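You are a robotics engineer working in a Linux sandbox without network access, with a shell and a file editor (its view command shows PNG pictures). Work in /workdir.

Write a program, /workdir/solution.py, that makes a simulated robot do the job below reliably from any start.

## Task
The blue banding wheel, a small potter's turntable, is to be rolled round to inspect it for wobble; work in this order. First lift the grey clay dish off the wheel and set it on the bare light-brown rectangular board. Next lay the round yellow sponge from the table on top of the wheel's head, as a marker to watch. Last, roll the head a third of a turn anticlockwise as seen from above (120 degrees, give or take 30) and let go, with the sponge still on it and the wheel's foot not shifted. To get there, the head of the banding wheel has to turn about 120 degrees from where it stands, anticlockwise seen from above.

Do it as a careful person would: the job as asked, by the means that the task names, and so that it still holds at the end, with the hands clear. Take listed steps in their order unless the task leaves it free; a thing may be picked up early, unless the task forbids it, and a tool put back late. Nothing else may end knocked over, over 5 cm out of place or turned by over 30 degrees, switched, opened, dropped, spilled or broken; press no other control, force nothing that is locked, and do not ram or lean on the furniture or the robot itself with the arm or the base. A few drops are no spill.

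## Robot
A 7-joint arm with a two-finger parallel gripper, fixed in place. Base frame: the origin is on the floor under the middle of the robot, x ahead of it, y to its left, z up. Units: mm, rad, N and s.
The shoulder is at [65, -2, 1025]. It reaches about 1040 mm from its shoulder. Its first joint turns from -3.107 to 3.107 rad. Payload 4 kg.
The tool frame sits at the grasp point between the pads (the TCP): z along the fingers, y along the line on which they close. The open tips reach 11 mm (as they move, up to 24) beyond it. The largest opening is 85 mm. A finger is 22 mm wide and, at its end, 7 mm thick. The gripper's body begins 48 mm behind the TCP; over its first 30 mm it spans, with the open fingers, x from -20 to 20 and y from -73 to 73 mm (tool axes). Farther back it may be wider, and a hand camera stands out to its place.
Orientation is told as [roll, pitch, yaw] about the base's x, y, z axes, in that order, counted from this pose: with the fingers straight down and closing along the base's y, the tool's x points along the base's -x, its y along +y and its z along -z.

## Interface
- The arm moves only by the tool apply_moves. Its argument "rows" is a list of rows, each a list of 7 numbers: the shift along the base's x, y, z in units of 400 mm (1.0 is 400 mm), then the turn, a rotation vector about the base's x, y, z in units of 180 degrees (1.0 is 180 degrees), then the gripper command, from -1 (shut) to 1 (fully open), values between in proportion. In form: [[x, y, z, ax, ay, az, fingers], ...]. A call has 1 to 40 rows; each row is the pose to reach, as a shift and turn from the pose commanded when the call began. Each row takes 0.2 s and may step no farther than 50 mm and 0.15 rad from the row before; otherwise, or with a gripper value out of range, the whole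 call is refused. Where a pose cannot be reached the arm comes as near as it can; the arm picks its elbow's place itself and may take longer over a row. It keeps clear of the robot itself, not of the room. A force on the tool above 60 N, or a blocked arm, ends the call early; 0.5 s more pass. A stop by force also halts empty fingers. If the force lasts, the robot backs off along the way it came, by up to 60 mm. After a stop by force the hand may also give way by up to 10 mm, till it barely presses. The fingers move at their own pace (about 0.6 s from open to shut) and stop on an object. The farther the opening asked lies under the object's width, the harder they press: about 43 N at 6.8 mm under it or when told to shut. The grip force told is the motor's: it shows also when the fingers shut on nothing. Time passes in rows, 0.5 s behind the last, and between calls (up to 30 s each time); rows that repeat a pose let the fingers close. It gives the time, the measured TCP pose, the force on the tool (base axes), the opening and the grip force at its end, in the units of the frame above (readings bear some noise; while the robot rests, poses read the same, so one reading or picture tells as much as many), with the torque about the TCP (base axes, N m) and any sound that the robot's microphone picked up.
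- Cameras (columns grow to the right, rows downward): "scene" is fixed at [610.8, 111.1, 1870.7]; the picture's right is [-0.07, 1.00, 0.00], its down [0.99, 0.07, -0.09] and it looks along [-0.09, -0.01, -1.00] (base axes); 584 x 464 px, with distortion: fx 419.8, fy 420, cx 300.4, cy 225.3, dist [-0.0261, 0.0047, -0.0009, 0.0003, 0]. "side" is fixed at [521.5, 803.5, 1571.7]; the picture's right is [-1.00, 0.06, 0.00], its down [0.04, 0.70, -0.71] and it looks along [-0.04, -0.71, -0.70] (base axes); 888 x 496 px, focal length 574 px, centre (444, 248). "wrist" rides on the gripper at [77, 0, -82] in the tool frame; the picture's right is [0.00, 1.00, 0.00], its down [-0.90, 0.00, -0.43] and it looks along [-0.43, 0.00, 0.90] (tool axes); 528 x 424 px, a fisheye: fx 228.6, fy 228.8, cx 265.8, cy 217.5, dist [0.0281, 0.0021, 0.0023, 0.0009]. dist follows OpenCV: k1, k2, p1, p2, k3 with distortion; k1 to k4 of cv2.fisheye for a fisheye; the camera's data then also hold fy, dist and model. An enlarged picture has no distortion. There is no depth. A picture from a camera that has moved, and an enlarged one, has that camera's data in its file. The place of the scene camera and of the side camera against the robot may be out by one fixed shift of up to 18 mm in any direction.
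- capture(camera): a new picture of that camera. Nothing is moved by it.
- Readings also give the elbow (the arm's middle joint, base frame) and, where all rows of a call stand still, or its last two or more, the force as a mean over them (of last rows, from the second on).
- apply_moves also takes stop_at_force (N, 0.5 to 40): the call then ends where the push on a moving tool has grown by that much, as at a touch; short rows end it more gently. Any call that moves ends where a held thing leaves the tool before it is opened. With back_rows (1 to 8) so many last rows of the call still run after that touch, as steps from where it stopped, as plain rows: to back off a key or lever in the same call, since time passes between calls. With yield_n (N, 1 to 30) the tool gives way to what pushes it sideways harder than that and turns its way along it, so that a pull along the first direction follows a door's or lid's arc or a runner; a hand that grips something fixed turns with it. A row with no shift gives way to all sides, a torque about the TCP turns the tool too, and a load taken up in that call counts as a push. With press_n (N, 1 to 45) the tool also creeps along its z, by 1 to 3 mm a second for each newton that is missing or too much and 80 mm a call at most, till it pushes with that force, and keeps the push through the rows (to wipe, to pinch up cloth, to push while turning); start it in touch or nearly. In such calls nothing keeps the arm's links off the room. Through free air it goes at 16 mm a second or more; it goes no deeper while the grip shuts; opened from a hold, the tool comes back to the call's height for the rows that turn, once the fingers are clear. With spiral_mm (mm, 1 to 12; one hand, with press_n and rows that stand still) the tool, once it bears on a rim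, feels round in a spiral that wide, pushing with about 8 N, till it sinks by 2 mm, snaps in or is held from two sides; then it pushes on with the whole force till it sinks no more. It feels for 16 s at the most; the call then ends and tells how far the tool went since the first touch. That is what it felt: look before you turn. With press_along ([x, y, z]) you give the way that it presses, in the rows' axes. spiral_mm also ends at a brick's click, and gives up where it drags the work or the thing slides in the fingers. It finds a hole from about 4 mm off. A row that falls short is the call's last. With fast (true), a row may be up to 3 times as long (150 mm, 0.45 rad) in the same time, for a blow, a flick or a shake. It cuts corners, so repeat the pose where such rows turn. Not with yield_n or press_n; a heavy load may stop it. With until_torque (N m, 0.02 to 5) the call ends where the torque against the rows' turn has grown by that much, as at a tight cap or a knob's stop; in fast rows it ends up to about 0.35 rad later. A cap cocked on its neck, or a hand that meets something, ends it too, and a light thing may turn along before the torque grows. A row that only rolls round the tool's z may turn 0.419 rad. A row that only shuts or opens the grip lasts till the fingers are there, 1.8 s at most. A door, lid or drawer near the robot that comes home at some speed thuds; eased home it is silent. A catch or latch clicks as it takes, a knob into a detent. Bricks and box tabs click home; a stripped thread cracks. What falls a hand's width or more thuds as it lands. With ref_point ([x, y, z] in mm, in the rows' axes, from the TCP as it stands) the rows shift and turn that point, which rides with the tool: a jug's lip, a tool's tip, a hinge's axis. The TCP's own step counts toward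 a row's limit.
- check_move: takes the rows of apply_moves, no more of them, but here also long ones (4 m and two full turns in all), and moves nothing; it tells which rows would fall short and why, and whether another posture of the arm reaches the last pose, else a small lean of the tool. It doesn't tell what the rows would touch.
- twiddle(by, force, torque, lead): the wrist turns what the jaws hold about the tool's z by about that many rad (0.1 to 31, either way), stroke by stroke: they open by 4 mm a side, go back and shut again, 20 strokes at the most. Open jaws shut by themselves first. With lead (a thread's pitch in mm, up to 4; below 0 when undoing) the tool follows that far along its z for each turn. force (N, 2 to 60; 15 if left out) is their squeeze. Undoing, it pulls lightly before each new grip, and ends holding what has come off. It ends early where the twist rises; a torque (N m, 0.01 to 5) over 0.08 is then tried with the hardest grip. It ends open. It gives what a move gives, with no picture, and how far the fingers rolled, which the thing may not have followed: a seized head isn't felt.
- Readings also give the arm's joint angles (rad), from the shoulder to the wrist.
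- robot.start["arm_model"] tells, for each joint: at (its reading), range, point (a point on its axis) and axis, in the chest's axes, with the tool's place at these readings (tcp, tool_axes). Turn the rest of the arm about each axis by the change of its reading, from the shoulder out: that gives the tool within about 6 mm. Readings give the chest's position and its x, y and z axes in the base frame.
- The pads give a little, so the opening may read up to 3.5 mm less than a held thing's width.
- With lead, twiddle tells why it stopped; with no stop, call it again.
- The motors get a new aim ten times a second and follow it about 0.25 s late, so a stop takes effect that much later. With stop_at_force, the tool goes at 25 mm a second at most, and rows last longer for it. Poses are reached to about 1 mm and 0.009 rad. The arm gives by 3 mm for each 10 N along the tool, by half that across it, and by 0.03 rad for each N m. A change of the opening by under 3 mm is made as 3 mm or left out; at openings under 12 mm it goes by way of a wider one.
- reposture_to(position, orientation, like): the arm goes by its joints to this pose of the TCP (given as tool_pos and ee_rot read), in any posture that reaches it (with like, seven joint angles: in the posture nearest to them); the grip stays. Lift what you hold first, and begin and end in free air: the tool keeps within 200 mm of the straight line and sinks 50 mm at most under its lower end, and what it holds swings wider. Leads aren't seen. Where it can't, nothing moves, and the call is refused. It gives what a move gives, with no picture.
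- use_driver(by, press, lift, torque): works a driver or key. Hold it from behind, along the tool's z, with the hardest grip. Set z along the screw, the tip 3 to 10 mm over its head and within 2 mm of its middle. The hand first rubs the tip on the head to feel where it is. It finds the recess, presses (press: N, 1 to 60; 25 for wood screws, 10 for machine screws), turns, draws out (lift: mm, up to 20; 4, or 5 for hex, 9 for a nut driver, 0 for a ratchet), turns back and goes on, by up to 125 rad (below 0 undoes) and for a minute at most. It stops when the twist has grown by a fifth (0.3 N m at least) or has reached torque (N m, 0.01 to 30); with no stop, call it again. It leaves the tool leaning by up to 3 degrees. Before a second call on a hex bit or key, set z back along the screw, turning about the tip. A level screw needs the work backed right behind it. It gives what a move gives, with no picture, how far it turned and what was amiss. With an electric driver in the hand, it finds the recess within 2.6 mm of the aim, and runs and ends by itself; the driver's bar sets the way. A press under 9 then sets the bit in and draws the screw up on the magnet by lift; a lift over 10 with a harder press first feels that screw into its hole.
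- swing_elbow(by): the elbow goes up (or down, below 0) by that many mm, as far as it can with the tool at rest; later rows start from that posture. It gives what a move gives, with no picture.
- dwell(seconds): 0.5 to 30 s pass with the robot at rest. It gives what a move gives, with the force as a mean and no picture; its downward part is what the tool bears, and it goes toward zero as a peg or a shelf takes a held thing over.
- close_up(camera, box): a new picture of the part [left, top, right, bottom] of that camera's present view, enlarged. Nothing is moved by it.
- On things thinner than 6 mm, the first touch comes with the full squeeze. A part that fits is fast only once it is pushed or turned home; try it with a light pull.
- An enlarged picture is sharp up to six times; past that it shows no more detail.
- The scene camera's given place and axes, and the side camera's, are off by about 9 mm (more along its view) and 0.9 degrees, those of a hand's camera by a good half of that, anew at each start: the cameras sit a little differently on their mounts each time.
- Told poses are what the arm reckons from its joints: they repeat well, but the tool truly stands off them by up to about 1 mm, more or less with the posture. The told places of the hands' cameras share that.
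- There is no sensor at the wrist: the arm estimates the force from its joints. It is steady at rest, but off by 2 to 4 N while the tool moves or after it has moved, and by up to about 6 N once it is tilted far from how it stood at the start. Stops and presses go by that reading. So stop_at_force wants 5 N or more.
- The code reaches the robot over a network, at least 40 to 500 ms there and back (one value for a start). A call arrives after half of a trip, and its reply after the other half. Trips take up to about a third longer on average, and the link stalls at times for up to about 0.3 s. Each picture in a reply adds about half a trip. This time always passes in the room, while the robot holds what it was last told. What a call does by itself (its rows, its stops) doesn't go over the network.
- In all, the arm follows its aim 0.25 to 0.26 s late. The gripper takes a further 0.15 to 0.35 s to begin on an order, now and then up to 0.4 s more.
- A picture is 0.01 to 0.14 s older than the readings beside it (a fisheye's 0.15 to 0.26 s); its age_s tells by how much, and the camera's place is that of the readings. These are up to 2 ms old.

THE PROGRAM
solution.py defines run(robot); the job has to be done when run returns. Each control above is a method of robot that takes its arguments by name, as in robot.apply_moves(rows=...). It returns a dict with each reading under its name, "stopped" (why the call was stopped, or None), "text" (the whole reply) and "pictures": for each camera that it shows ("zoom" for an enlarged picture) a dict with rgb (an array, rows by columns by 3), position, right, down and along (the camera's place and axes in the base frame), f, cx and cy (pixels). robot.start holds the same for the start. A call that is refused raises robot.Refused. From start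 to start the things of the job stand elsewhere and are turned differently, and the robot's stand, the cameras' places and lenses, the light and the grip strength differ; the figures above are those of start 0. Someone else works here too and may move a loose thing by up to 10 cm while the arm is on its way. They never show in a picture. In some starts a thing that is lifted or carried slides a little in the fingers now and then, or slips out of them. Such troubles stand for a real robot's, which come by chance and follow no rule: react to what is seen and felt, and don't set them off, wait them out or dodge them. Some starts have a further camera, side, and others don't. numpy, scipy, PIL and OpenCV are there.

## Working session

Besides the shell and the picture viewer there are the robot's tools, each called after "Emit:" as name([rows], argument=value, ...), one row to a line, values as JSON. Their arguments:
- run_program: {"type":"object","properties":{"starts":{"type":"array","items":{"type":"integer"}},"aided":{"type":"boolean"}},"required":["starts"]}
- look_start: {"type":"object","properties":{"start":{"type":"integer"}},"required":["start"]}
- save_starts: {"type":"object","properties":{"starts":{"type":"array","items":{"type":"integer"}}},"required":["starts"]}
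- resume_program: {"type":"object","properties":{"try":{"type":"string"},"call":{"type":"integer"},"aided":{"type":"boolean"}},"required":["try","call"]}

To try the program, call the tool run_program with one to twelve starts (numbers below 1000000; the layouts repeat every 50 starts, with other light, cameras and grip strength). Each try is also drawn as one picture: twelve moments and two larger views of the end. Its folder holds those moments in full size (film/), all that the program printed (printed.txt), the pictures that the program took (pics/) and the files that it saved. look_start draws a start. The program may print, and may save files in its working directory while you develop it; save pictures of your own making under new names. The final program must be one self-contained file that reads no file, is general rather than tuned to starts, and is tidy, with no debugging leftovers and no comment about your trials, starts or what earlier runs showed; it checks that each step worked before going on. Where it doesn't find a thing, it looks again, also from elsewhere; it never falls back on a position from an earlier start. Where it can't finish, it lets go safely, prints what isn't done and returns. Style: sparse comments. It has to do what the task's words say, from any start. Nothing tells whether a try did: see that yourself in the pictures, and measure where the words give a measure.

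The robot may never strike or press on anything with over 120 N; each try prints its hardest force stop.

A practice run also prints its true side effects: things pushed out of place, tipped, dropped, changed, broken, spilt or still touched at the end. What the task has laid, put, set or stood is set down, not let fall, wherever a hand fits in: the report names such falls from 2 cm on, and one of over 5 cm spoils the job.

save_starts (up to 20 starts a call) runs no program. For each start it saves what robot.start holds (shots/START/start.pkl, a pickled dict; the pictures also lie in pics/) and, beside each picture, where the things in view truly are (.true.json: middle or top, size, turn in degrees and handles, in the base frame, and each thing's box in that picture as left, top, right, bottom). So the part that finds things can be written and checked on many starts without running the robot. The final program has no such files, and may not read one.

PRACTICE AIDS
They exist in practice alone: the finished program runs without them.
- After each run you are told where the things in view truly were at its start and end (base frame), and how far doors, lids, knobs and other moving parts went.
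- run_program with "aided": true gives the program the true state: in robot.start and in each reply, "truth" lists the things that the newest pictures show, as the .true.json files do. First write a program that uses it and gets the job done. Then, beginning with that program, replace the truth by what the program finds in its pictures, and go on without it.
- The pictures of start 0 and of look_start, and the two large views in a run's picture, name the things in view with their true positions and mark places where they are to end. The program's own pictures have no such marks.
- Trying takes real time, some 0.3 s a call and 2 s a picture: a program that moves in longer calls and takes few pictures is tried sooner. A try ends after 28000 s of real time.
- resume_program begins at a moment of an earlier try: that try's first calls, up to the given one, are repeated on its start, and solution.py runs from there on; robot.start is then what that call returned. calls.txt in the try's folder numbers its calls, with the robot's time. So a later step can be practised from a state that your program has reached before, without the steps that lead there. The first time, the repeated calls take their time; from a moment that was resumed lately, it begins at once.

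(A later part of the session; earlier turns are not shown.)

```bash
cd /workdir/dev; cat job.py
```

```text
def dish_grip(dish, azimuth):
    """The pose with one finger under and one over the rim of a dish whose base is at dish."""
    R = hand(azimuth, rad(31), np.pi / 2)
    return dish - 66.7 * radial(azimuth) + 17.8 * UP - 24 * R[:, 2], R


def sponge_grip(sponge, R):
    return sponge - 7 * R[:, 2] + 3 * UP, R


def patch(centre, azimuth, ahead, aside):
    ahead, aside = (a.reshape(-1, 1) for a in np.meshgrid(ahead, aside))
    return centre + ahead * radial(azimuth) + aside * radial(azimuth + np.pi / 2)


class Job:
    def __init__(self, robot):
        self.robot, self.arm = robot, Arm(robot)
        self.shoulder = self.arm.kinematics.shoulder
        self.fixed_cameras = [name for name in ("scene", "side") if name in robot.start["pictures"]]
        self.hand_fix = np.zeros(6)
        self.wheel = None
        self.holding = False

    @property
    def table(self):
        return self.wheel[2] - WHEEL_H

    @property
    def clear(self):
        return self.shoulder[2] + 100 if self.wheel is None else self.wheel[2] + 120

    def outward(self, p):
        return bearing(p - self.shoulder)

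    def workspace(self, z):
        """The middle and radius of the area in front of the robot."""
        return at_height(self.shoulder + [490, 0, 0], z), 680

    # Looking

    def capture(self, camera="wrist"):
        picture = self.robot.capture(camera=camera)["pictures"][camera]
        return View(picture, self.hand_fix if camera == "wrist" else np.zeros(6))

    def enlarge(self, view, p):
        size = np.array(view.log.shape[1::-1])
        middle = np.clip(view.project(p), 115, size - 115).astype(int)
        reply = self.robot.close_up(camera="wrist", box=np.r_[middle - 115, middle + 115].tolist())
        return View(reply["pictures"]["zoom"], self.hand_fix)

    def look_at(self, p, azimuth=None, pitch=55, roll=0, distance=170):
        """A hand camera view of p from about that direction, or None if it is out of reach."""
        azimuth = self.outward(p) if azimuth is None else azimuth
        options = []
        for tilt in (0, -10, 10, 25):
            back = max(distance, (self.clear - p[2]) / np.sin(rad(pitch + tilt)))
            for swing in (0, -15, 15, -30, 30, -60, 60, -90, 90):
                R = hand(azimuth + rad(swing), rad(pitch + tilt), rad(roll))
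                options.append((abs(tilt) / 150 + abs(swing) / 400, [(p - back * R[:, 2], R)]))
        poses = self.arm.easiest(options)
        if poses is None:
            return None
        self.arm.travel(*poses[0], self.clear)
        return self.capture()

    def views_from_around(self):
        """The fixed cameras' views, then all cameras' with the hand high up at several places."""
        yield from map(self.capture, self.fixed_cameras)
        for azimuth in rad([50, 0, -50]):
            post = at_height(self.shoulder + 560 * radial(azimuth), self.clear + 120)
            self.arm.travel(post, hand(azimuth, rad(50)), self.clear)
            yield from map(self.capture, self.fixed_cameras + ["wrist"])

    def seek(self, name, spot, inspect, expected=None):
        """spot gives a thing's rough place in a view, inspect takes a close look there."""
        for place in chain([expected], map(spot, self.views_from_around())):
            found = None if place is None else inspect(place)
            if found is not None:
                return found
        raise Failed(f"the {name} was not found")

    # The wheel

    def spot_wheel(self, view):
        rises = range(-400, 1, 20) if self.wheel is None else [self.wheel[2] - self.shoulder[2]]
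        score, place = search_rings(view, [HEAD_SIDE, HEAD_FACE], *self.workspace(self.shoulder[2]), 3, rises)
        return place if score > 0.25 else None

    def wheel_in(self, view, near, rise):
        _, place = search_rings(view, [HEAD_SIDE, HEAD_FACE], near, 130, 2, range(-rise, rise + 1, 5))
        share, place, _ = fit_ring(view, HEAD_FACE, place, 3 if rise else 2)
        return place if share > 0.4 else None

    def measure_wheel(self, place):
        """Find the wheel's top and the hand camera's offset from views with the hand rolled."""
        sights = []
        for swing, roll, distance in ((0, 0, 290), (10, -90, 170), (-15, 0, 170), (40, 90, 170)):
            view = self.look_at(place, self.outward(place) + rad(swing), 55, roll, distance)
            place = None if view is None else self.wheel_in(view, place, 25 if sights else 80)
            if place is None:
                return None
            self.wheel = place
            close = self.enlarge(view, place)
            sights.append((close, HEAD_FACE, fit_ring(close, HEAD_FACE, place, 3)[2]))
            _, dish = search_rings(view, [DISH_RIM_ON_HEAD, DISH_FLOOR], place, 60, 1)
            share, _, edges = fit_ring(close, DISH_FLOOR, dish, 3)
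            if share > 0.6:
                sights.append((close, DISH_FLOOR, edges))
        fix, place, misfit = calibrate(sights, place)
        if misfit > 1.5:
            return None
        self.hand_fix = fix
        return place

    def survey(self):
        self.arm.grip(OPEN)
        self.wheel = self.seek("banding wheel", self.spot_wheel, self.measure_wheel)

    def watch_wheel(self):
        """Look at the wheel from above and note where it stands."""
        def inspect(place):
            view = self.look_at(place)
            place = None if view is None else self.wheel_in(view, place, 0)
            return None if place is None else (place, view)
        self.wheel, view = self.seek("banding wheel", self.spot_wheel, inspect, self.wheel)
        return view

    def wheel_in_way(self, p, R):
        """Whether the hand would meet the wheel while gripping something on the table."""
        spine = p - np.outer([-20, 60, 120, 180, 240], R[:, 2])
        near = apart(spine, self.wheel) < HEAD_R + np.array([55, 90, 100, 80, 60])
        return p[2] < self.wheel[2] and (near & (spine[:, 2] < self.wheel[2] + 50)).any()

    # The dish

    def find_board(self):
        """The board's centre, its yaw and the view that showed it."""
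        first = [View(self.robot.start["pictures"][name]) for name in self.fixed_cameras]
        for view in self.views_from_around():
            score, centre, yaw = search_board(view, *self.workspace(self.table + BOARD_H))
            if score > 0.45:
                return centre, yaw, view
        raise Failed("the board was not found")

    def spot_dish(self, view):
        on_table = search_rings(view, [DISH_RIM_ON_WOOD, DISH_FLOOR], *self.workspace(self.table + 3), 3)
        on_head = search_rings(view, [DISH_RIM_ON_HEAD, DISH_FLOOR], self.wheel, HEAD_R, 2)
        score, place = max(on_table, on_head, key=lambda f: f[0])
        return place if score > 0.45 else None

    def inspect_dish(self, place, azimuth):
        """The middle of the dish's base near place, and the view that showed it."""
        view = self.look_at(place, azimuth, 50, 90)
        if view is None:
            return None
        on_head = place[2] > self.table + WHEEL_H / 2
        rings = [DISH_RIM_ON_HEAD if on_head else DISH_RIM_ON_WOOD, DISH_FLOOR]
        score, dish = search_rings(view, rings, place, 130, 2, range(-8, 17, 4))
        if score < 0.4:
            return None
        dish = fit_ring(view, DISH_FLOOR, dish, 3)[1]
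        close = self.enlarge(view, dish)
        dish = fit_ring(close, DISH_FLOOR, dish, 3)[1]
        level = min(self.wheel[2], self.table, self.table + BOARD_H, key=lambda z: abs(z - dish[2]))
        if abs(level - dish[2]) < 3:
            dish = fit_ring(close, DISH_FLOOR, at_height(dish, level))[1]
        return dish, view

    def dish_azimuth(self, dish, wanted, view):
        options = []
        for swing in rad(np.arange(-180, 180, 10)):
            p, R = dish_grip(dish, wanted + swing)
            cost = 0.08 * abs(swing) + self.wheel_in_way(p, R)
            if p[2] < self.wheel[2]:
                cost += 0.12 * clutter(view, patch(dish, wanted + swing, range(-200, -95, 3), range(-30, 31, 3)))
            options.append((cost, [(p, R), (at_height(p - 70 * R[:, 2], self.clear), R)]))
        poses = self.arm.easiest(options)
        if poses is None:
            raise Failed("the dish or the board is out of reach")
        return bearing(poses[0][1][:, 2])

    def holds_dish(self):
        return self.arm.last["finger_gap"] > 2

    def pick_dish(self, dish, azimuth):
        p, R = dish_grip(dish, azimuth)
        self.arm.gap = 18
        if not self.arm.travel(p - 70 * R[:, 2] + 15 * UP, R, self.clear):
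            return False
        score, seen = search_rings(self.capture(), [DISH_FLOOR], dish, 110, 2)
        if score > 0.5 and apart(seen, dish) > 15:
            return False
        if not self.arm.move(p - 30 * R[:, 2], R):
            return False
        self.arm.move(p, R, step=8, stop_at_force=8)
        if np.linalg.norm(self.arm.position - p) < 6:
            self.arm.grip(0)
            self.holding = self.holds_dish()
        return self.holding

    def carry_dish(self, board, azimuth):
        """Set the held dish down on the board; gives the place where it should now be."""
        p, R = dish_grip(board, azimuth)
        height = self.wheel[2] - board[2] + 35
        for goal, turn, step in ((at_height(self.arm.position, p[2] + height), None, 15), (p + height * UP, R, 30)):
            self.arm.move(goal, turn, step)
            if not self.holds_dish():
                self.holding = False
                return None
        for camera in ["wrist"] + self.fixed_cameras:
            score, centre, _ = search_board(self.capture(camera), board, 160)
            if score > 0.45:
                board = centre
                break
        p, R = dish_grip(board, azimuth)
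        if apart(p, self.arm.position) > 35:
            self.arm.move(p + height * UP, R, step=20)
        if self.holds_dish() and self.arm.move(p + 25 * UP, R, step=20):
            self.arm.move(p - UP, R, step=4, stop_at_force=14)
        return board

    def leave_dish(self):
        self.let_go(18)
        self.arm.move(self.arm.position - 45 * self.arm.rotation[:, 2], step=12)
        self.arm.gap = OPEN if self.arm.position[2] > self.clear else self.arm.gap
        self.arm.rise(self.clear)
        self.arm.grip(OPEN)

    def move_dish(self):
        expected = self.wheel
        board, yaw, board_view = self.find_board()
        set_azimuth = self.dish_azimuth(board, bearing(self.wheel - board), board_view)
        azimuth = self.dish_azimuth(self.wheel, set_azimuth, board_view)
        for attempt in range(ATTEMPTS + 1):
            dish, view = self.seek("dish", self.spot_dish, lambda place: self.inspect_dish(place, azimuth), expected)
            if dish[2] < self.table + WHEEL_H / 2:
                score, *seen = search_board(view, board, 160)
                board, yaw, board_view = (*seen, view) if score > 0.45 else self.find_board()
                offset = Rot.from_rotvec(-yaw * UP).apply(dish - board)
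                if (np.abs(offset[:2]) < BOARD_HALF[:2] - DISH_R + 5).all():
                    return
            if attempt == ATTEMPTS:
                break
            azimuth = self.dish_azimuth(dish, set_azimuth, view)
            expected = dish
            if self.pick_dish(dish, azimuth):
                expected = self.carry_dish(board, set_azimuth)
                board, azimuth = board if expected is None else expected, set_azimuth
            self.leave_dish()
        raise Failed("the dish could not be set on the board")

    # The sponge

    def spot_sponge(self, view):
        found = search_sponge(view, *self.workspace(self.table + SPONGE_MID_H), 3)
        return None if found is None else found[0]

    def sponge_in(self, view, near):
        """The sponge's middle; its width in the picture tells how high it lies."""
        found = search_sponge(view, near, 150, 1)
        if found is None:
            return None
        ray = found[0] - view.position
        z = max(view.position[2] + ray[2] * SPONGE_WIDTH / found[1], self.table + SPONGE_MID_H)
        for level in (self.table + SPONGE_MID_H, self.wheel[2] + SPONGE_MID_H):
            z = level if abs(z - level) < 10 else z
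        return view.position + ray * (z - view.position[2]) / ray[2]

    def inspect_sponge(self, place):
        view = self.look_at(place)
        sponge = None if view is None else self.sponge_in(view, place)
        return None if sponge is None else (sponge, view)

    def marker_spot(self):
        """A little off the axis, so that the sponge shows the turn, and away from the rolling finger."""
        return self.wheel + MARKER_R * radial(self.outward(self.wheel) - TURN / 2) + SPONGE_MID_H * UP

    def on_head(self, sponge):
        return sponge is not None and sponge[2] > self.wheel[2] and apart(sponge, self.wheel) < HEAD_R - 30

    def sponge_turns(self, sponge, view):
        """The hand's axes for picking the sponge up and for laying it down."""
        options = []
        for swing in rad(np.arange(-90, 91, 15)):
            azimuth = self.outward(sponge) + swing
            crowding = 0 if self.on_head(sponge) else max(
                clutter(view, patch(at_height(sponge, self.table + 10), azimuth, range(-30, 16, 3), side))
                for side in (range(48, 58, 3), range(-57, -47, 3)))
            for pitch in (50, 45, 40, 35, 60, 70):
                p, R = sponge_grip(sponge, hand(azimuth, rad(pitch)))
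                cost = 0.1 * abs(swing) + abs(pitch - 50) / 150 + 0.12 * crowding + self.wheel_in_way(p, R)
                laying = sponge_grip(self.marker_spot(), hand(self.outward(self.wheel), rad(pitch)))
                options.append((cost, [(p, R), laying, (at_height(p, self.wheel[2] + 65), R)]))
        poses = self.arm.easiest(options)
        if poses is None:
            raise Failed("the sponge is out of reach")
        return poses[0][1], poses[1][1]

    def holds_sponge(self):
        return self.arm.last["finger_force"] > 1.5

    def pick_sponge(self, sponge, R):
        if not self.arm.travel(sponge - 80 * R[:, 2], R, self.clear):
            return False
        found = search_sponge(self.capture(), sponge, 120, 1)
        if found is None or apart(found[0], sponge) > 12:
            return False
        p, R = sponge_grip(found[0], R)
        self.arm.move(p, R, step=12, stop_at_force=8)
        if np.linalg.norm(self.arm.position - p) < 20:
            self.arm.grip(52)
            self.holding = self.holds_sponge()
        return self.holding

    def carry_sponge(self, R):
        height = self.wheel[2] + 70
        self.arm.move(at_height(self.arm.position, height), step=25)
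        if self.holds_sponge():
            self.arm.move(at_height(sponge_grip(self.marker_spot(), R)[0], height), R, step=35)
        if not self.holds_sponge():
            self.holding = False
            return
        score, seen = search_rings(self.capture(), [HEAD_SIDE, HEAD_FACE], self.wheel, 130, 2)
        if score > 0.3 and apart(seen, self.wheel) > 15:
            self.wheel = seen
        self.arm.move(*sponge_grip(self.marker_spot(), R), step=8, stop_at_force=8)

    def move_sponge(self):
        expected = None
        for _ in range(ATTEMPTS):
            sponge, view = self.seek("sponge", self.spot_sponge, self.inspect_sponge, expected)
            picking, laying = self.sponge_turns(sponge, view)
            picked = self.pick_sponge(sponge, picking)
            if picked:
                self.carry_sponge(laying)
            self.let_go(OPEN)
            self.arm.move(self.arm.position - 70 * self.arm.rotation[:, 2], step=20)
            expected = sponge
            if picked:
                expected = self.sponge_in(self.watch_wheel(), self.marker_spot())
                if self.on_head(expected) and apart(expected, self.marker_spot()) < 22 < 10 + apart(expected, self.wheel):
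                    return expected
        raise Failed("the sponge could not be laid on the wheel")

    # The turn

    def roll_head(self, angle):
        """Press a fingertip on the head and lead it round along the side facing the robot."""
        outward = self.outward(self.wheel)
        arc = self.wheel + ROLLING_R * radial(outward + np.pi + angle * (np.r_[0, eased(36), 1, 1] - 0.5))
        options = []
        for pitch in (50, 45, 40, 60, 70):
            R = hand(outward, rad(pitch))
            tip = 24 * R[:, 2] - 11 * R[:, 0]
            options.append((abs(pitch - 50) / 150, [(arc[i] - tip, R) for i in (0, 18, 36)]))
        poses = self.arm.easiest(options)
        if poses is None:
            raise Failed("the wheel is out of reach")
        p, R = poses[0]
        self.arm.grip(0)
        if self.arm.move(p + 40 * UP, R) and self.arm.move(p + 12 * UP, R, step=15):
            self.arm.move(p - 5 * UP, R, step=3, stop_at_force=5)
            self.arm.follow(arc[1:] - arc[0], press_n=6, press_along=[0, 0, -1])
            self.arm.move(self.arm.position + 20 * UP, step=6)
        self.arm.rise(self.clear)
        self.arm.grip(OPEN)

    def turn_head(self, sponge):
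        stand, turned = self.wheel, 0.0
        for _ in range(ATTEMPTS):
            before, stroke = sponge - self.wheel, np.clip(TURN - turned, -TURN, TURN)
            self.roll_head(stroke)
            sponge = self.sponge_in(self.watch_wheel(), sponge)
            if not self.on_head(sponge):
                raise Failed("the sponge is no longer on the wheel")
            after = sponge - self.wheel
            rode_along = abs(np.hypot(*after[:2]) - np.hypot(*before[:2])) < 8
            turned += stroke + rode_along * wrap(bearing(after) - bearing(before) - stroke)
            if abs(turned - TURN) < rad(17):
                print(f"The head has turned by {np.degrees(turned):.0f} degrees.")
                if apart(self.wheel, stand) > 6:
                    print(f"The wheel's foot has shifted by {apart(self.wheel, stand):.0f} mm.")
                return
        raise Failed(f"the head has turned by {np.degrees(turned):.0f} degrees")

    # Letting go

    def let_go(self, gap):
        self.arm.grip(gap)
        self.holding = False

    def withdraw(self):
        if self.holding:
            self.arm.move(at_height(self.arm.position, self.table + 20), step=8, stop_at_force=8)
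            self.let_go(min(OPEN, 2 * self.arm.gap + 18))
            self.arm.move(self.arm.position - 60 * self.arm.rotation[:, 2], step=15)
        self.arm.rise(self.clear)


def run(robot):
    job = Job(robot)
    steps = ["set the dish on the board", "lay the sponge on the wheel", "turn the head"]
    try:
        job.survey()
        job.move_dish()
        steps.pop(0)
        sponge = job.move_sponge()
        steps.pop(0)
        job.turn_head(sponge)
    except (Failed, robot.Refused) as reason:
        print(f"Stopped: {reason}. Not done: {', '.join(steps)}.")
        job.withdraw()
```

```bash
cd /workdir; ls runs; cat runs/*start18*/log.txt | cut -c1-260 | head -220
```

```text
002_start0
003_start0
004_start0
005_start1
005_start10
005_start11
005_start12
005_start2
005_start3
005_start4
005_start5
005_start6
005_start7
005_start8
005_start9
006_start0
007_start13
007_start14
007_start15
007_start16
007_start17
007_start18
007_start19
1 apply_moves 3 {} t 1.2 [433.2, 154.6, 1181.9] [0.0, 0.0, -0.002] F [-0.1, -0.1, 0.1] gap 85.1 0.0 q [0.11, 0.25, -0.4, 1.15, 0.1, 1.76, 2.66]   
2 capture {'camera': 'scene'}
       T clay dish [795.0, 365.0, 892.0] 0
       T spare board [420.0, 144.0, 783.0] 0
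       T round sponge [831.0, -70.0, 798.0] 
       T banding wheel [795.0, 365.0, 880.0] 
       T head of the banding wheel [795.0, 365.0, 871.0] -0.0
    search_rings -> (0.54, [808.5, 360.69, 845.0])
3 reposture_to 0 {} t 13.8 [632.8, 274.7, 1124.6] [-0.003, 0.609, -2.686] F [0.6, -0.2, 1.1] gap 85.1 0.0 q [0.44, 0.35, -0.0, 1.35, -0.01, 0.83, 0.02]   
4 capture {'camera': 'wrist'}
       T clay dish [795.0, 365.0, 892.0] 0
       T spare board [420.0, 144.0, 783.0] 0
       T round sponge [831.0, -70.0, 798.0] 
       T banding wheel [795.0, 365.0, 880.0] 
       T head of the banding wheel [795.0, 365.0, 871.0] -0.0
       T banding wheel [795.0, 365.0, 811.0] 0
    search_rings -> (0.52, [796.5, 356.69, 865.0])
    fit_ring -> (0.88, [796.67, 357.23, 865.25], (arr(106, 3), arr(106,)))
    ** wheel_in -> [796.67, 357.23, 865.25]
5 close_up {'camera': 'wrist', 'box': [148, 42, 378, 272]}
       T clay dish [795.0, 365.0, 892.0] 0
       T spare board [420.0, 144.0, 783.0] 0
       T round sponge [831.0, -70.0, 798.0] 
       T banding wheel [795.0, 365.0, 880.0] 
       T head of the banding wheel [795.0, 365.0, 871.0] -0.0
       T banding wheel [795.0, 365.0, 811.0] 0
    fit_ring -> (1.00, [794.75, 355.57, 870.71], (arr(120, 3), arr(120,)))
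    search_rings -> (0.57, [796.67, 357.23, 865.25])
    fit_ring -> (1.00, [795.4, 356.24, 870.58], (arr(120, 3), arr(120,)))
6 reposture_to 0 {} t 21.5 [717.4, 299.4, 1004.7] [0.611, 0.0, -0.935] F [1.0, -1.3, -0.1] gap 85.1 0.2 q [0.12, 0.69, -0.46, 1.25, 0.24, 0.66, 1.67]   
7 capture {'camera': 'wrist'}
       T clay dish [795.0, 365.0, 892.0] 0
       T spare board [420.0, 144.0, 783.0] 0
       T round sponge [831.0, -70.0, 798.0] 
       T banding wheel [795.0, 365.0, 880.0] 
       T head of the banding wheel [795.0, 365.0, 871.0] -0.0
       T banding wheel [795.0, 365.0, 811.0] 0
       T rolling pin [919.0, 122.0, 801.0] 0
       T lever of the tile press [957.0, 545.0, 834.0] -0.0
       T lifting knob of the tile press [1000.0, 516.0, 809.0] -0.0
       T clay scrap [749.0, -72.0, 783.0] 0
    search_rings -> (0.43, [804.67, 359.23, 875.25])
    fit_ring -> (0.62, [804.07, 359.26, 875.55], (arr(74, 3), arr(74,)))
    ** wheel_in -> [804.07, 359.26, 875.55]
8 close_up {'camera': 'wrist', 'box': [161, 70, 391, 300]}
       T clay dish [795.0, 365.0, 892.0] 0
       T spare board [420.0, 144.0, 783.0] 0
       T round sponge [831.0, -70.0, 798.0] 
       T banding wheel [795.0, 365.0, 880.0] 
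       T head of the banding wheel [795.0, 365.0, 871.0] -0.0
       T banding wheel [795.0, 365.0, 811.0] 0
       T rolling pin [919.0, 122.0, 801.0] 0
       T lever of the tile press [957.0, 545.0, 834.0] -0.0
       T lifting knob of the tile press [1000.0, 516.0, 809.0] -0.0
       T clay scrap [749.0, -72.0, 783.0] 0
    fit_ring -> (0.62, [804.19, 359.28, 878.43], (arr(74, 3), arr(74,)))
    search_rings -> (0.45, [804.07, 359.26, 875.55])
    fit_ring -> (1.00, [803.65, 359.2, 879.42], (arr(120, 3), arr(120,)))
9 reposture_to 0 {} t 29.6 [708.2, 340.3, 1014.5] [-0.002, 0.613, -2.945] F [0.3, 0.1, 1.3] gap 85.1 0.1 q [0.66, 0.67, 0.18, 1.18, 0.14, 0.72, -0.44]   
10 capture {'camera': 'wrist'}
       T clay dish [795.0, 365.0, 892.0] 0
       T spare board [420.0, 144.0, 783.0] 0
       T round sponge [831.0, -70.0, 798.0] 
       T banding wheel [795.0, 365.0, 880.0] 
       T head of the banding wheel [795.0, 365.0, 871.0] -0.0
       T banding wheel [795.0, 365.0, 811.0] 0
       T lever of the tile press [957.0, 545.0, 834.0] -0.0
       T rolling pin [919.0, 122.0, 801.0] 0
       T lifting knob of the tile press [1000.0, 516.0, 809.0] -0.0
    search_rings -> (0.52, [794.07, 359.26, 870.55])
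    fit_ring -> (1.00, [793.76, 358.4, 870.2], (arr(120, 3), arr(120,)))
    ** wheel_in -> [793.76, 358.4, 870.2]
11 close_up {'camera': 'wrist', 'box': [148, 78, 378, 308]}
       T clay dish [795.0, 365.0, 892.0] 0
       T spare board [420.0, 144.0, 783.0] 0
       T round sponge [831.0, -70.0, 798.0] 
       T banding wheel [795.0, 365.0, 880.0] 
       T head of the banding wheel [795.0, 365.0, 871.0] -0.0
       T banding wheel [795.0, 365.0, 811.0] 0
       T lever of the tile press [957.0, 545.0, 834.0] -0.0
       T rolling pin [919.0, 122.0, 801.0] 0
       T lifting knob of the tile press [1000.0, 516.0, 809.0] -0.0
    fit_ring -> (1.00, [793.2, 358.03, 872.06], (arr(120, 3), arr(120,)))
    search_rings -> (0.73, [793.76, 359.4, 870.2])
    fit_ring -> (1.00, [793.43, 358.43, 872.05], (arr(120, 3), arr(120,)))
12 reposture_to 0 {} t 33.1 [754.9, 268.5, 1009.0] [-0.609, -0.004, 2.728] F [1.8, -1.1, -0.2] gap 85.1 0.1 q [0.12, 0.87, -0.12, 0.81, -0.44, 1.14, -0.48]   
13 capture {'camera': 'wrist'}
       T clay dish [795.0, 365.0, 892.0] 0
       T spare board [420.0, 144.0, 783.0] 0
       T round sponge [831.0, -70.0, 798.0] 
       T banding wheel [795.0, 365.0, 880.0] 
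       T head of the banding wheel [795.0, 365.0, 871.0] -0.0
       T banding wheel [795.0, 365.0, 811.0] 0
       T rolling pin [919.0, 122.0, 801.0] 0
       T lever of the tile press [957.0, 545.0, 834.0] -0.0
       T lifting knob of the tile press [1000.0, 516.0, 809.0] -0.0
       T clay scrap [749.0, -72.0, 783.0] 0
       T clay scrap [748.0, -99.0, 790.0] 0
       T clay scrap [798.0, -94.0, 783.0] 0
       T clay scrap [748.0, -103.0, 783.0] 0
       T clay scrap [707.0, -105.0, 792.0] 13
       T clay scrap [720.0, -103.0, 783.0] 0
       T clay scrap [784.0, -112.0, 783.0] 0
    search_rings -> (0.42, [789.76, 366.4, 870.2])
    fit_ring -> (0.54, [790.24, 365.46, 872.77], (arr(65, 3), arr(65,)))
    ** wheel_in -> [790.24, 365.46, 872.77]
14 close_up {'camera': 'wrist', 'box': [144, 74, 374, 304]}
       T clay dish [795.0, 365.0, 892.0] 0
       T spare board [420.0, 144.0, 783.0] 0
       T round sponge [831.0, -70.0, 798.0] 
       T banding wheel [795.0, 365.0, 880.0] 
       T head of the banding wheel [795.0, 365.0, 871.0] -0.0
       T banding wheel [795.0, 365.0, 811.0] 0
       T rolling pin [919.0, 122.0, 801.0] 0
       T lever of the tile press [957.0, 545.0, 834.0] -0.0
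       T lifting knob of the tile press [1000.0, 516.0, 809.0] -0.0
       T clay scrap [749.0, -72.0, 783.0] 0
       T clay scrap [748.0, -99.0, 790.0] 0
       T clay scrap [798.0, -94.0, 783.0] 0
       T clay scrap [748.0, -103.0, 783.0] 0
       T clay scrap [707.0, -105.0, 792.0] 13
       T clay scrap [720.0, -103.0, 783.0] 0
       T clay scrap [784.0, -112.0, 783.0] 0
    fit_ring -> (0.61, [789.65, 364.84, 874.27], (arr(73, 3), arr(73,)))
    search_rings -> (0.45, [790.24, 366.46, 872.77])
    fit_ring -> (0.96, [789.66, 364.95, 873.73], (arr(115, 3), arr(115,)))
    calibrate -> ([-0.12, -3.73, -5.53, -0.01, 0.01, 0.0], [796.78, 362.59, 878.73], 0.27)
    ** measure_wheel -> [796.78, 362.59, 878.73]
15 capture {'camera': 'scene'}
       T clay dish [795.0, 365.0, 892.0] 0
       T spare board [420.0, 144.0, 783.0] 0
       T round sponge [831.0, -70.0, 798.0] 
       T banding wheel [795.0, 365.0, 880.0] 
       T head of the banding wheel [795.0, 365.0, 871.0] -0.0
       T banding wheel [795.0, 365.0, 811.0] 0
       T rolling pin [919.0, 122.0, 801.0] 0
       T lever of the tile press [957.0, 545.0, 834.0] -0.0
       T lifting knob of the tile press [1000.0, 516.0, 809.0] -0.0
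       T clay scrap [749.0, -72.0, 783.0] 0
       T clay scrap [748.0, -99.0, 790.0] 0
       T clay scrap [798.0, -94.0, 783.0] 0
       T clay scrap [748.0, -103.0, 783.0] 0
       T clay scrap [707.0, -105.0, 792.0] 13
       T clay scrap [720.0, -103.0, 783.0] 0
       T clay scrap [784.0, -112.0, 783.0] 0
    search_board -> (0.38, [434.5, 130.69, 785.73], 2.69)
16 capture {'camera': 'side'}
       T clay dish [795.0, 365.0, 892.0] 0
       T spare board [420.0, 144.0, 783.0] 0
       T round sponge [831.0, -70.0, 798.0] 
       T banding wheel [795.0, 365.0, 880.0] 
       T head of the banding wheel [795.0, 365.0, 871.0] -0.0
       T banding wheel [795.0, 365.0, 811.0] 0
       T rolling pin [919.0, 122.0, 801.0] 0
       T lever of the tile press [957.0, 545.0, 834.0] -0.0
       T lifting knob of the tile press [1000.0, 516.0, 809.0] -0.0
       T clay scrap [749.0, -72.0, 783.0] 0
       T clay scrap [748.0, -99.0, 790.0] 0
       T clay scrap [798.0, -94.0, 783.0] 0
       T clay scrap [748.0, -103.0, 783.0] 0
       T clay scrap [707.0, -105.0, 792.0] 13
       T clay scrap [720.0, -103.0, 783.0] 0
       T clay scrap [784.0, -112.0, 783.0] 0
    search_board -> (0.71, [430.5, 138.69, 785.73], 2.72)
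    ** dish_azimuth -> 1.42
    ** dish_azimuth -> 1.42
17 reposture_to 0 {} t 49.9 [753.4, 262.1, 1009.0] [-0.695, 0.003, 2.728] F [0.4, 0.5, -0.3] gap 85.1 0.0 q [0.05, 0.84, -0.18, 0.94, -0.51, 1.03, -0.37]   
18 capture {'camera': 'wrist'}
       T clay dish [795.0, 365.0, 892.0] 0
       T spare board [420.0, 144.0, 783.0] 0
       T round sponge [831.0, -70.0, 798.0] 
       T banding wheel [795.0, 365.0, 880.0] 
       T head of the banding wheel [795.0, 365.0, 871.0] -0.0
       T banding wheel [795.0, 365.0, 811.0] 0
       T rolling pin [919.0, 122.0, 801.0] 0
       T lever of the tile press [957.0, 545.0, 834.0] -0.0
       T clay scrap [749.0, -72.0, 783.0] 0
       T lifting knob of the tile press [1000.0, 516.0, 809.0] -0.0
       T clay scrap [748.0, -99.0, 790.0] 0
       T clay scrap [798.0, -94.0, 783.0] 0
       T clay scrap [707.0, -105.0, 792.0] 13
       T clay scrap [748.0, -103.0, 783.0] 0
       T clay scrap [720.0, -103.0, 783.0] 0
       T clay scrap [784.0, -112.0, 783.0] 0
    search_rings -> (0.45, [798.78, 340.59, 878.73])
    fit_ring -> (0.32, [798.33, 334.7, 891.86], (arr(38, 3), arr(38,)))
19 close_up {'camera': 'wrist', 'box': [162, 72, 392, 302]}
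       T clay dish [795.0, 365.0, 892.0] 0
       T spare board [420.0, 144.0, 783.0] 0
       T round sponge [831.0, -70.0, 798.0] 
       T banding wheel [795.0, 365.0, 880.0] 
       T head of the banding wheel [795.0, 365.0, 871.0] -0.0
       T banding wheel [795.0, 365.0, 811.0] 0
       T rolling pin [919.0, 122.0, 801.0] 0
       T lever of the tile press [957.0, 545.0, 834.0] -0.0
       T clay scrap [749.0, -72.0, 783.0] 0
       T lifting knob of the tile press [1000.0, 516.0, 809.0] -0.0
       T clay scrap [748.0, -99.0, 790.0] 0
       T clay scrap [798.0, -94.0, 783.0] 0
       T clay scrap [707.0, -105.0, 792.0] 13
       T clay scrap [748.0, -103.0, 783.0] 0
       T clay scrap [720.0, -103.0, 783.0] 0
       T clay scrap [784.0, -112.0, 783.0] 0
    fit_ring -> (0.27, [798.45, 330.65, 898.52], (arr(32, 3), arr(32,)))
    ** inspect_dish -> ([798.45, 330.65, 898.52], View)
    ** dish_azimuth -> 1.42
20 reposture_to 0 {} t 52.7 [776.5, 185.4, 998.6] [-1.031, 0.002, 2.991] F [1.2, 0.4, -0.4] gap 85.1 0.1 q [-0.22, 1.12, -0.37, 0.67, -0.72, 1.34, 0.07]   
21 apply_moves 1 {} t 54.5 [776.0, 184.6, 979.6] [-1.028, 0.0, 2.993] F [-0.2, -0.1, -1.0] gap 18.0 0.1 q [-0.22, 1.13, -0.37, 0.7, -0.72, 1.32, 0.1]   
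22 capture {'camera': 'wrist'}
       T clay dish [795.0, 365.0, 892.0] 0
       T spare board [420.0, 144.0, 783.0] 0
       T round sponge [831.0, -70.0, 798.0] 
       T banding wheel [795.0, 365.0, 880.0] 
       T head of the banding wheel [795.0, 365.0, 871.0] -0.0
       T rolling pin [919.0, 122.0, 801.0] 0
       T banding wheel [795.0, 365.0, 811.0] 0
       T clay scrap [749.0, -72.0, 783.0] 0
       T clay scrap [798.0, -94.0, 783.0] 0
       T clay scrap [748.0, -99.0, 790.0] 0
       T clay scrap [748.0, -103.0, 783.0] 0
```

```bash
cd /workdir; grep -v '^       T' runs/007_start18/log.txt | cut -c1-220 | sed -n 38,150p
```

```text
    search_rings -> (0.45, [790.24, 366.46, 872.77])
    fit_ring -> (0.96, [789.66, 364.95, 873.73], (arr(115, 3), arr(115,)))
    calibrate -> ([-0.12, -3.73, -5.53, -0.01, 0.01, 0.0], [796.78, 362.59, 878.73], 0.27)
    ** measure_wheel -> [796.78, 362.59, 878.73]
15 capture {'camera': 'scene'}
    search_board -> (0.38, [434.5, 130.69, 785.73], 2.69)
16 capture {'camera': 'side'}
    search_board -> (0.71, [430.5, 138.69, 785.73], 2.72)
    ** dish_azimuth -> 1.42
    ** dish_azimuth -> 1.42
17 reposture_to 0 {} t 49.9 [753.4, 262.1, 1009.0] [-0.695, 0.003, 2.728] F [0.4, 0.5, -0.3] gap 85.1 0.0 q [0.05, 0.84, -0.18, 0.94, -0.51, 1.03, -0.37]   
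18 capture {'camera': 'wrist'}
    search_rings -> (0.45, [798.78, 340.59, 878.73])
    fit_ring -> (0.32, [798.33, 334.7, 891.86], (arr(38, 3), arr(38,)))
19 close_up {'camera': 'wrist', 'box': [162, 72, 392, 302]}
    fit_ring -> (0.27, [798.45, 330.65, 898.52], (arr(32, 3), arr(32,)))
    ** inspect_dish -> ([798.45, 330.65, 898.52], View)
    ** dish_azimuth -> 1.42
20 reposture_to 0 {} t 52.7 [776.5, 185.4, 998.6] [-1.031, 0.002, 2.991] F [1.2, 0.4, -0.4] gap 85.1 0.1 q [-0.22, 1.12, -0.37, 0.67, -0.72, 1.34, 0.07]   
21 apply_moves 1 {} t 54.5 [776.0, 184.6, 979.6] [-1.028, 0.0, 2.993] F [-0.2, -0.1, -1.0] gap 18.0 0.1 q [-0.22, 1.13, -0.37, 0.7, -0.72, 1.32, 0.1]   
22 capture {'camera': 'wrist'}
    search_rings -> (0.49, [814.45, 326.65, 898.52])
23 apply_moves 2 {} t 55.7 [782.5, 218.7, 944.1] [-1.03, -0.001, 2.995] F [0.8, 0.6, 1.3] gap 18.5 0.1 q [-0.18, 1.18, -0.38, 0.71, -0.72, 1.24, 0.13]   
24 apply_moves 6 {'stop_at_force': 8} t 57.7 [785.3, 244.9, 929.2] [-1.028, 0.0, 2.993] F [1.8, 1.1, 0.2] gap 18.0 0.0 q [-0.14, 1.2, -0.38, 0.71, -0.72, 1.2, 0.13]   
25 apply_moves 3 {} t 59.3 [785.2, 245.0, 929.1] [-1.028, 0.0, 2.993] F [1.8, 1.0, 0.2] gap 0.0 33.6 q [-0.14, 1.2, -0.38, 0.71, -0.72, 1.2, 0.13]   
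    ** pick_dish -> False
26 apply_moves 3 {} t 60.9 [785.2, 245.0, 929.1] [-1.028, 0.0, 2.993] F [1.8, 1.0, 0.2] gap 18.0 0.1 q [-0.14, 1.2, -0.38, 0.71, -0.72, 1.2, 0.13]   
27 apply_moves 6 {} t 62.7 [779.6, 205.8, 951.9] [-1.028, 0.0, 2.993] F [0.7, -0.5, 1.3] gap 18.0 0.0 q [-0.2, 1.17, -0.38, 0.72, -0.72, 1.26, 0.13]   
28 apply_moves 2 {} t 63.7 [779.6, 206.0, 999.1] [-1.026, 0.0, 2.993] F [1.6, -0.2, -0.1] gap 18.0 0.0 q [-0.18, 1.12, -0.37, 0.65, -0.71, 1.32, 0.05]   
29 apply_moves 3 {} t 65.9 [779.4, 206.5, 998.8] [-1.028, -0.002, 2.984] F [1.5, 0.3, 0.3] gap 85.1 0.0 q [-0.19, 1.12, -0.37, 0.67, -0.71, 1.31, 0.05]   
30 reposture_to 0 {} t 67.9 [754.4, 231.1, 1029.1] [-0.698, 0.0, 2.732] F [0.7, -1.1, -0.3] gap 85.1 0.1 q [0.01, 0.82, -0.16, 0.9, -0.54, 1.11, -0.34]   
31 capture {'camera': 'wrist'}
    search_rings -> (0.28, [814.45, 330.65, 910.52])
    ** inspect_dish -> None
32 capture {'camera': 'scene'}
    search_rings -> (0.46, [748.5, 12.69, 781.73])
    search_rings -> (0.75, [804.78, 352.59, 878.73])
33 reposture_to 0 {} t 69.7 [761.6, 251.9, 1009.6] [-0.697, -0.002, 2.733] F [0.4, -0.6, -0.1] gap 85.1 0.1 q [0.05, 0.86, -0.15, 0.89, -0.54, 1.07, -0.35]   
34 capture {'camera': 'wrist'}
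    search_rings -> (0.44, [796.78, 362.59, 878.73])
    fit_ring -> (0.97, [796.93, 363.98, 877.46], (arr(117, 3), arr(117,)))
35 close_up {'camera': 'wrist', 'box': [148, 83, 378, 313]}
    fit_ring -> (1.00, [796.94, 362.71, 878.49], (arr(120, 3), arr(120,)))
    fit_ring -> (1.00, [796.96, 362.52, 878.73], (arr(120, 3), arr(120,)))
    ** inspect_dish -> ([796.96, 362.52, 878.73], View)
    ** dish_azimuth -> 1.42
36 reposture_to 0 {} t 72.4 [774.3, 217.2, 998.8] [-1.03, 0.0, 2.99] F [1.3, 0.5, 0.3] gap 85.1 0.0 q [-0.18, 1.1, -0.39, 0.71, -0.71, 1.28, 0.06]   
37 apply_moves 2 {} t 73.9 [775.5, 217.1, 960.1] [-1.03, 0.004, 2.998] F [0.5, 0.2, 0.0] gap 31.9 2.6 q [-0.19, 1.15, -0.39, 0.74, -0.71, 1.24, 0.12]   
38 capture {'camera': 'wrist'}
    search_rings -> (0.70, [796.96, 364.52, 878.73])
39 apply_moves 2 {} t 75.1 [780.3, 250.7, 923.7] [-1.03, -0.005, 2.991] F [1.5, -0.3, -0.6] gap 18.0 0.1 q [-0.13, 1.19, -0.36, 0.75, -0.75, 1.17, 0.15]   
40 apply_moves 6 {'stop_at_force': 8} t 77.1 [784.2, 275.8, 909.1] [-1.028, -0.004, 2.99] F [1.2, 0.0, 0.3] gap 18.0 0.0 q [-0.09, 1.22, -0.36, 0.73, -0.75, 1.14, 0.14]   
41 apply_moves 3 {} t 78.9 [784.4, 276.1, 911.2] [-1.046, 0.002, 2.99] F [1.2, 0.9, 2.9] gap 4.8 41.9 q [-0.1, 1.22, -0.38, 0.74, -0.76, 1.13, 0.16]   
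    ** pick_dish -> True
42 apply_moves 4 {} t 80.3 [783.8, 276.0, 941.4] [-1.03, 0.0, 2.99] F [1.4, 0.7, -2.3] gap 4.4 42.2 q [-0.09, 1.18, -0.36, 0.72, -0.75, 1.16, 0.1]   
43 apply_moves 23 {} t 83.8 [537.8, 126.3, 943.8] [-1.03, 0.0, 2.99] F [0.4, 0.9, 0.5] gap 0.0 34.0 q [-0.64, 0.76, -0.52, 1.78, -0.86, 0.98, 0.68] stopped in row 15: the held thing left the tool; the commanded pose is n
    ** carry_dish -> None
44 apply_moves 3 {} t 85.3 [538.0, 126.3, 943.7] [-1.03, -0.002, 2.99] F [0.9, 0.6, 0.3] gap 18.0 0.1 q [-0.64, 0.76, -0.52, 1.78, -0.86, 0.98, 0.68]   
45 apply_moves 6 {} t 87.3 [532.1, 87.5, 967.0] [-1.028, 0.0, 2.99] F [1.8, -0.8, 0.6] gap 18.0 0.0 q [-0.7, 0.72, -0.5, 1.74, -0.81, 1.09, 0.65]   
46 apply_moves 2 {} t 88.3 [532.2, 87.8, 999.1] [-1.028, -0.001, 2.99] F [0.6, 0.7, 0.8] gap 18.0 0.0 q [-0.71, 0.66, -0.5, 1.71, -0.8, 1.15, 0.59]   
47 apply_moves 3 {} t 90.5 [532.0, 88.5, 999.1] [-1.028, -0.001, 2.99] F [0.5, 1.1, 1.0] gap 84.7 0.1 q [-0.71, 0.66, -0.5, 1.71, -0.8, 1.15, 0.59]   
48 capture {'camera': 'scene'}
    search_rings -> (0.68, [613.5, 201.69, 781.73])
    search_rings -> (0.25, [802.78, 352.59, 878.73])
49 reposture_to 0 {} t 92.6 [586.8, 21.1, 998.8] [-0.698, 0.0, 2.995] F [1.5, -1.6, 0.7] gap 84.7 0.0 q [-0.49, 0.63, -0.26, 1.38, -0.56, 1.29, 0.33]   
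50 capture {'camera': 'wrist'}
    search_rings -> (0.44, [603.5, 221.69, 773.73])
    fit_ring -> (0.61, [604.47, 213.5, 779.35], (arr(73, 3), arr(73,)))
51 close_up {'camera': 'wrist', 'box': [148, 58, 378, 288]}
    fit_ring -> (0.63, [604.31, 203.41, 787.12], (arr(76, 3), arr(76,)))
    fit_ring -> (0.62, [604.21, 204.86, 785.73], (arr(75, 3), arr(75,)))
    ** inspect_dish -> ([604.21, 204.86, 785.73], View)
    search_board -> (0.51, [430.5, 134.69, 785.73], 2.72)
    ** dish_azimuth -> 1.60
52 reposture_to 0 {} t 95.8 [608.4, 57.4, 999.1] [-1.026, 0.0, -3.115] F [0.6, 0.3, 0.6] gap 84.7 0.0 q [-0.54, 0.88, -0.38, 1.2, -0.69, 1.48, 0.48]   
53 apply_moves 6 {} t 97.6 [606.9, 57.8, 866.2] [-1.03, 0.0, -3.115] F [1.3, 0.5, -0.2] gap 18.0 0.2 q [-0.54, 1.07, -0.36, 1.28, -0.66, 1.3, 0.67]   
54 capture {'camera': 'wrist'}
    search_rings -> (0.49, [604.21, 204.86, 785.73])
55 apply_moves 2 {} t 98.8 [607.8, 91.9, 831.3] [-1.039, 0.0, -3.115] F [0.4, 0.1, 1.1] gap 18.0 0.1 q [-0.5, 1.13, -0.38, 1.32, -0.69, 1.21, 0.71]   
56 apply_moves 6 {'stop_at_force': 8} t 100.8 [606.2, 118.1, 816.0] [-1.028, 0.0, -3.115] F [1.2, -0.7, 1.1] gap 18.0 0.2 q [-0.46, 1.14, -0.39, 1.36, -0.7, 1.13, 0.72]   
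57 apply_moves 3 {} t 102.4 [605.9, 118.8, 818.4] [-1.032, 0.0, -3.123] F [0.5, 0.4, 3.8] gap 4.0 41.9 q [-0.47, 1.13, -0.39, 1.37, -0.71, 1.12, 0.72]   
    ** pick_dish -> True
58 apply_moves 14 {} t 105.8 [605.8, 117.8, 941.4] [-1.025, -0.002, -3.117] F [1.1, -0.1, 0.6] gap 0.0 35.7 q [-0.47, 0.92, -0.41, 1.34, -0.71, 1.27, 0.54] stopped in row 14: the held thing left the tool; the commanded p
    ** carry_dish -> None
59 apply_moves 3 {} t 107.4 [605.8, 117.6, 941.4] [-1.025, -0.002, -3.117] F [1.3, -0.2, 0.5] gap 18.0 0.0 q [-0.47, 0.92, -0.41, 1.34, -0.71, 1.27, 0.54]   
60 apply_moves 6 {} t 109.2 [606.7, 78.8, 965.2] [-1.023, 0.0, -3.117] F [0.2, -0.8, -0.2] gap 18.0 0.2 q [-0.52, 0.91, -0.39, 1.27, -0.68, 1.38, 0.52]   
61 apply_moves 2 {} t 110.2 [606.6, 78.6, 998.5] [-1.023, -0.002, -3.117] F [0.5, -0.7, 0.2] gap 18.0 0.0 q [-0.52, 0.86, -0.4, 1.24, -0.69, 1.43, 0.46]   
62 apply_moves 3 {} t 112.0 [606.7, 78.7, 998.3] [-1.024, -0.002, -3.117] F [0.5, -0.8, 0.2] gap 84.7 0.0 q [-0.52, 0.86, -0.4, 1.24, -0.69, 1.43, 0.46]   
63 capture {'camera': 'scene'}
    search_rings -> (0.60, [640.5, 90.69, 781.73])
    search_rings -> (0.25, [802.78, 352.59, 878.73])
64 reposture_to 0 {} t 114.5 [613.0, -88.7, 998.8] [-0.7, -0.002, 2.992] F [0.8, -0.1, 0.0] gap 84.7 0.0 q [-0.61, 0.79, -0.23, 1.08, -0.5, 1.51, 0.36]   
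65 capture {'camera': 'wrist'}
    search_rings -> (0.60, [626.5, 106.69, 773.73])
    fit_ring -> (0.96, [628.32, 104.02, 777.39], (arr(115, 3), arr(115,)))
66 close_up {'camera': 'wrist', 'box': [149, 59, 379, 289]}
    fit_ring -> (0.97, [627.92, 101.76, 778.15], (arr(117, 3), arr(117,)))
    fit_ring -> (0.98, [628.06, 101.25, 778.73], (arr(118, 3), arr(118,)))
    ** inspect_dish -> ([628.06, 101.25, 778.73], View)
    search_board -> (0.64, [426.5, 134.69, 785.73], 2.76)
    ** dish_azimuth -> 1.42
67 reposture_to 0 {} t 118.4 [606.2, -44.4, 998.8] [-1.028, 0.0, 2.99] F [1.4, -0.2, -0.3] gap 84.7 0.0 q [-0.72, 0.87, -0.35, 1.21, -0.7, 1.49, 0.49]   
68 apply_moves 6 {} t 120.2 [605.6, -44.7, 859.5] [-1.033, 0.0, 2.995] F [1.8, 0.4, 1.5] gap 18.0 0.0 q [-0.71, 1.08, -0.33, 1.27, -0.68, 1.32, 0.7]   
69 capture {'camera': 'wrist'}
    search_rings -> (0.65, [630.06, 97.25, 778.73])
70 apply_moves 2 {} t 121.3 [611.7, -10.4, 824.9] [-1.033, 0.0, 2.995] F [0.9, -0.9, 0.2] gap 18.0 0.1 q [-0.67, 1.13, -0.35, 1.32, -0.7, 1.22, 0.73]   
71 apply_moves 6 {'stop_at_force': 8} t 123.4 [614.7, 15.2, 808.9] [-1.024, 0.0, 2.988] F [1.7, 0.3, 0.1] gap 18.0 0.1 q [-0.64, 1.14, -0.36, 1.36, -0.72, 1.14, 0.75]   
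72 apply_moves 3 {} t 125.0 [615.6, 15.2, 808.8] [-1.024, 0.0, 2.988] F [1.4, 0.1, 0.4] gap 0.0 34.1 q [-0.64, 1.14, -0.36, 1.36, -0.72, 1.14, 0.75]   
    ** pick_dish -> False
73 apply_moves 3 {} t 126.6 [615.6, 15.2, 808.8] [-1.024, 0.0, 2.988] F [1.4, 0.1, 0.4] gap 18.0 0.0 q [-0.64, 1.14, -0.36, 1.36, -0.72, 1.14, 0.75]   
74 apply_moves 6 {} t 128.4 [609.4, -23.2, 832.6] [-1.024, 0.0, 2.988] F [0.7, 0.3, 0.2] gap 18.0 0.0 q [-0.69, 1.11, -0.34, 1.31, -0.69, 1.23, 0.72]   
75 apply_moves 7 {} t 130.4 [608.9, -22.7, 998.4] [-1.023, 0.0, 2.988] F [1.4, 0.6, -0.3] gap 18.0 0.1 q [-0.7, 0.86, -0.37, 1.25, -0.71, 1.44, 0.48]   
76 apply_moves 3 {} t 132.4 [609.0, -22.8, 998.1] [-1.025, 0.0, 2.988] F [1.3, 0.6, -0.3] gap 85.1 0.1 q [-0.7, 0.86, -0.37, 1.25, -0.71, 1.44, 0.48]   
```

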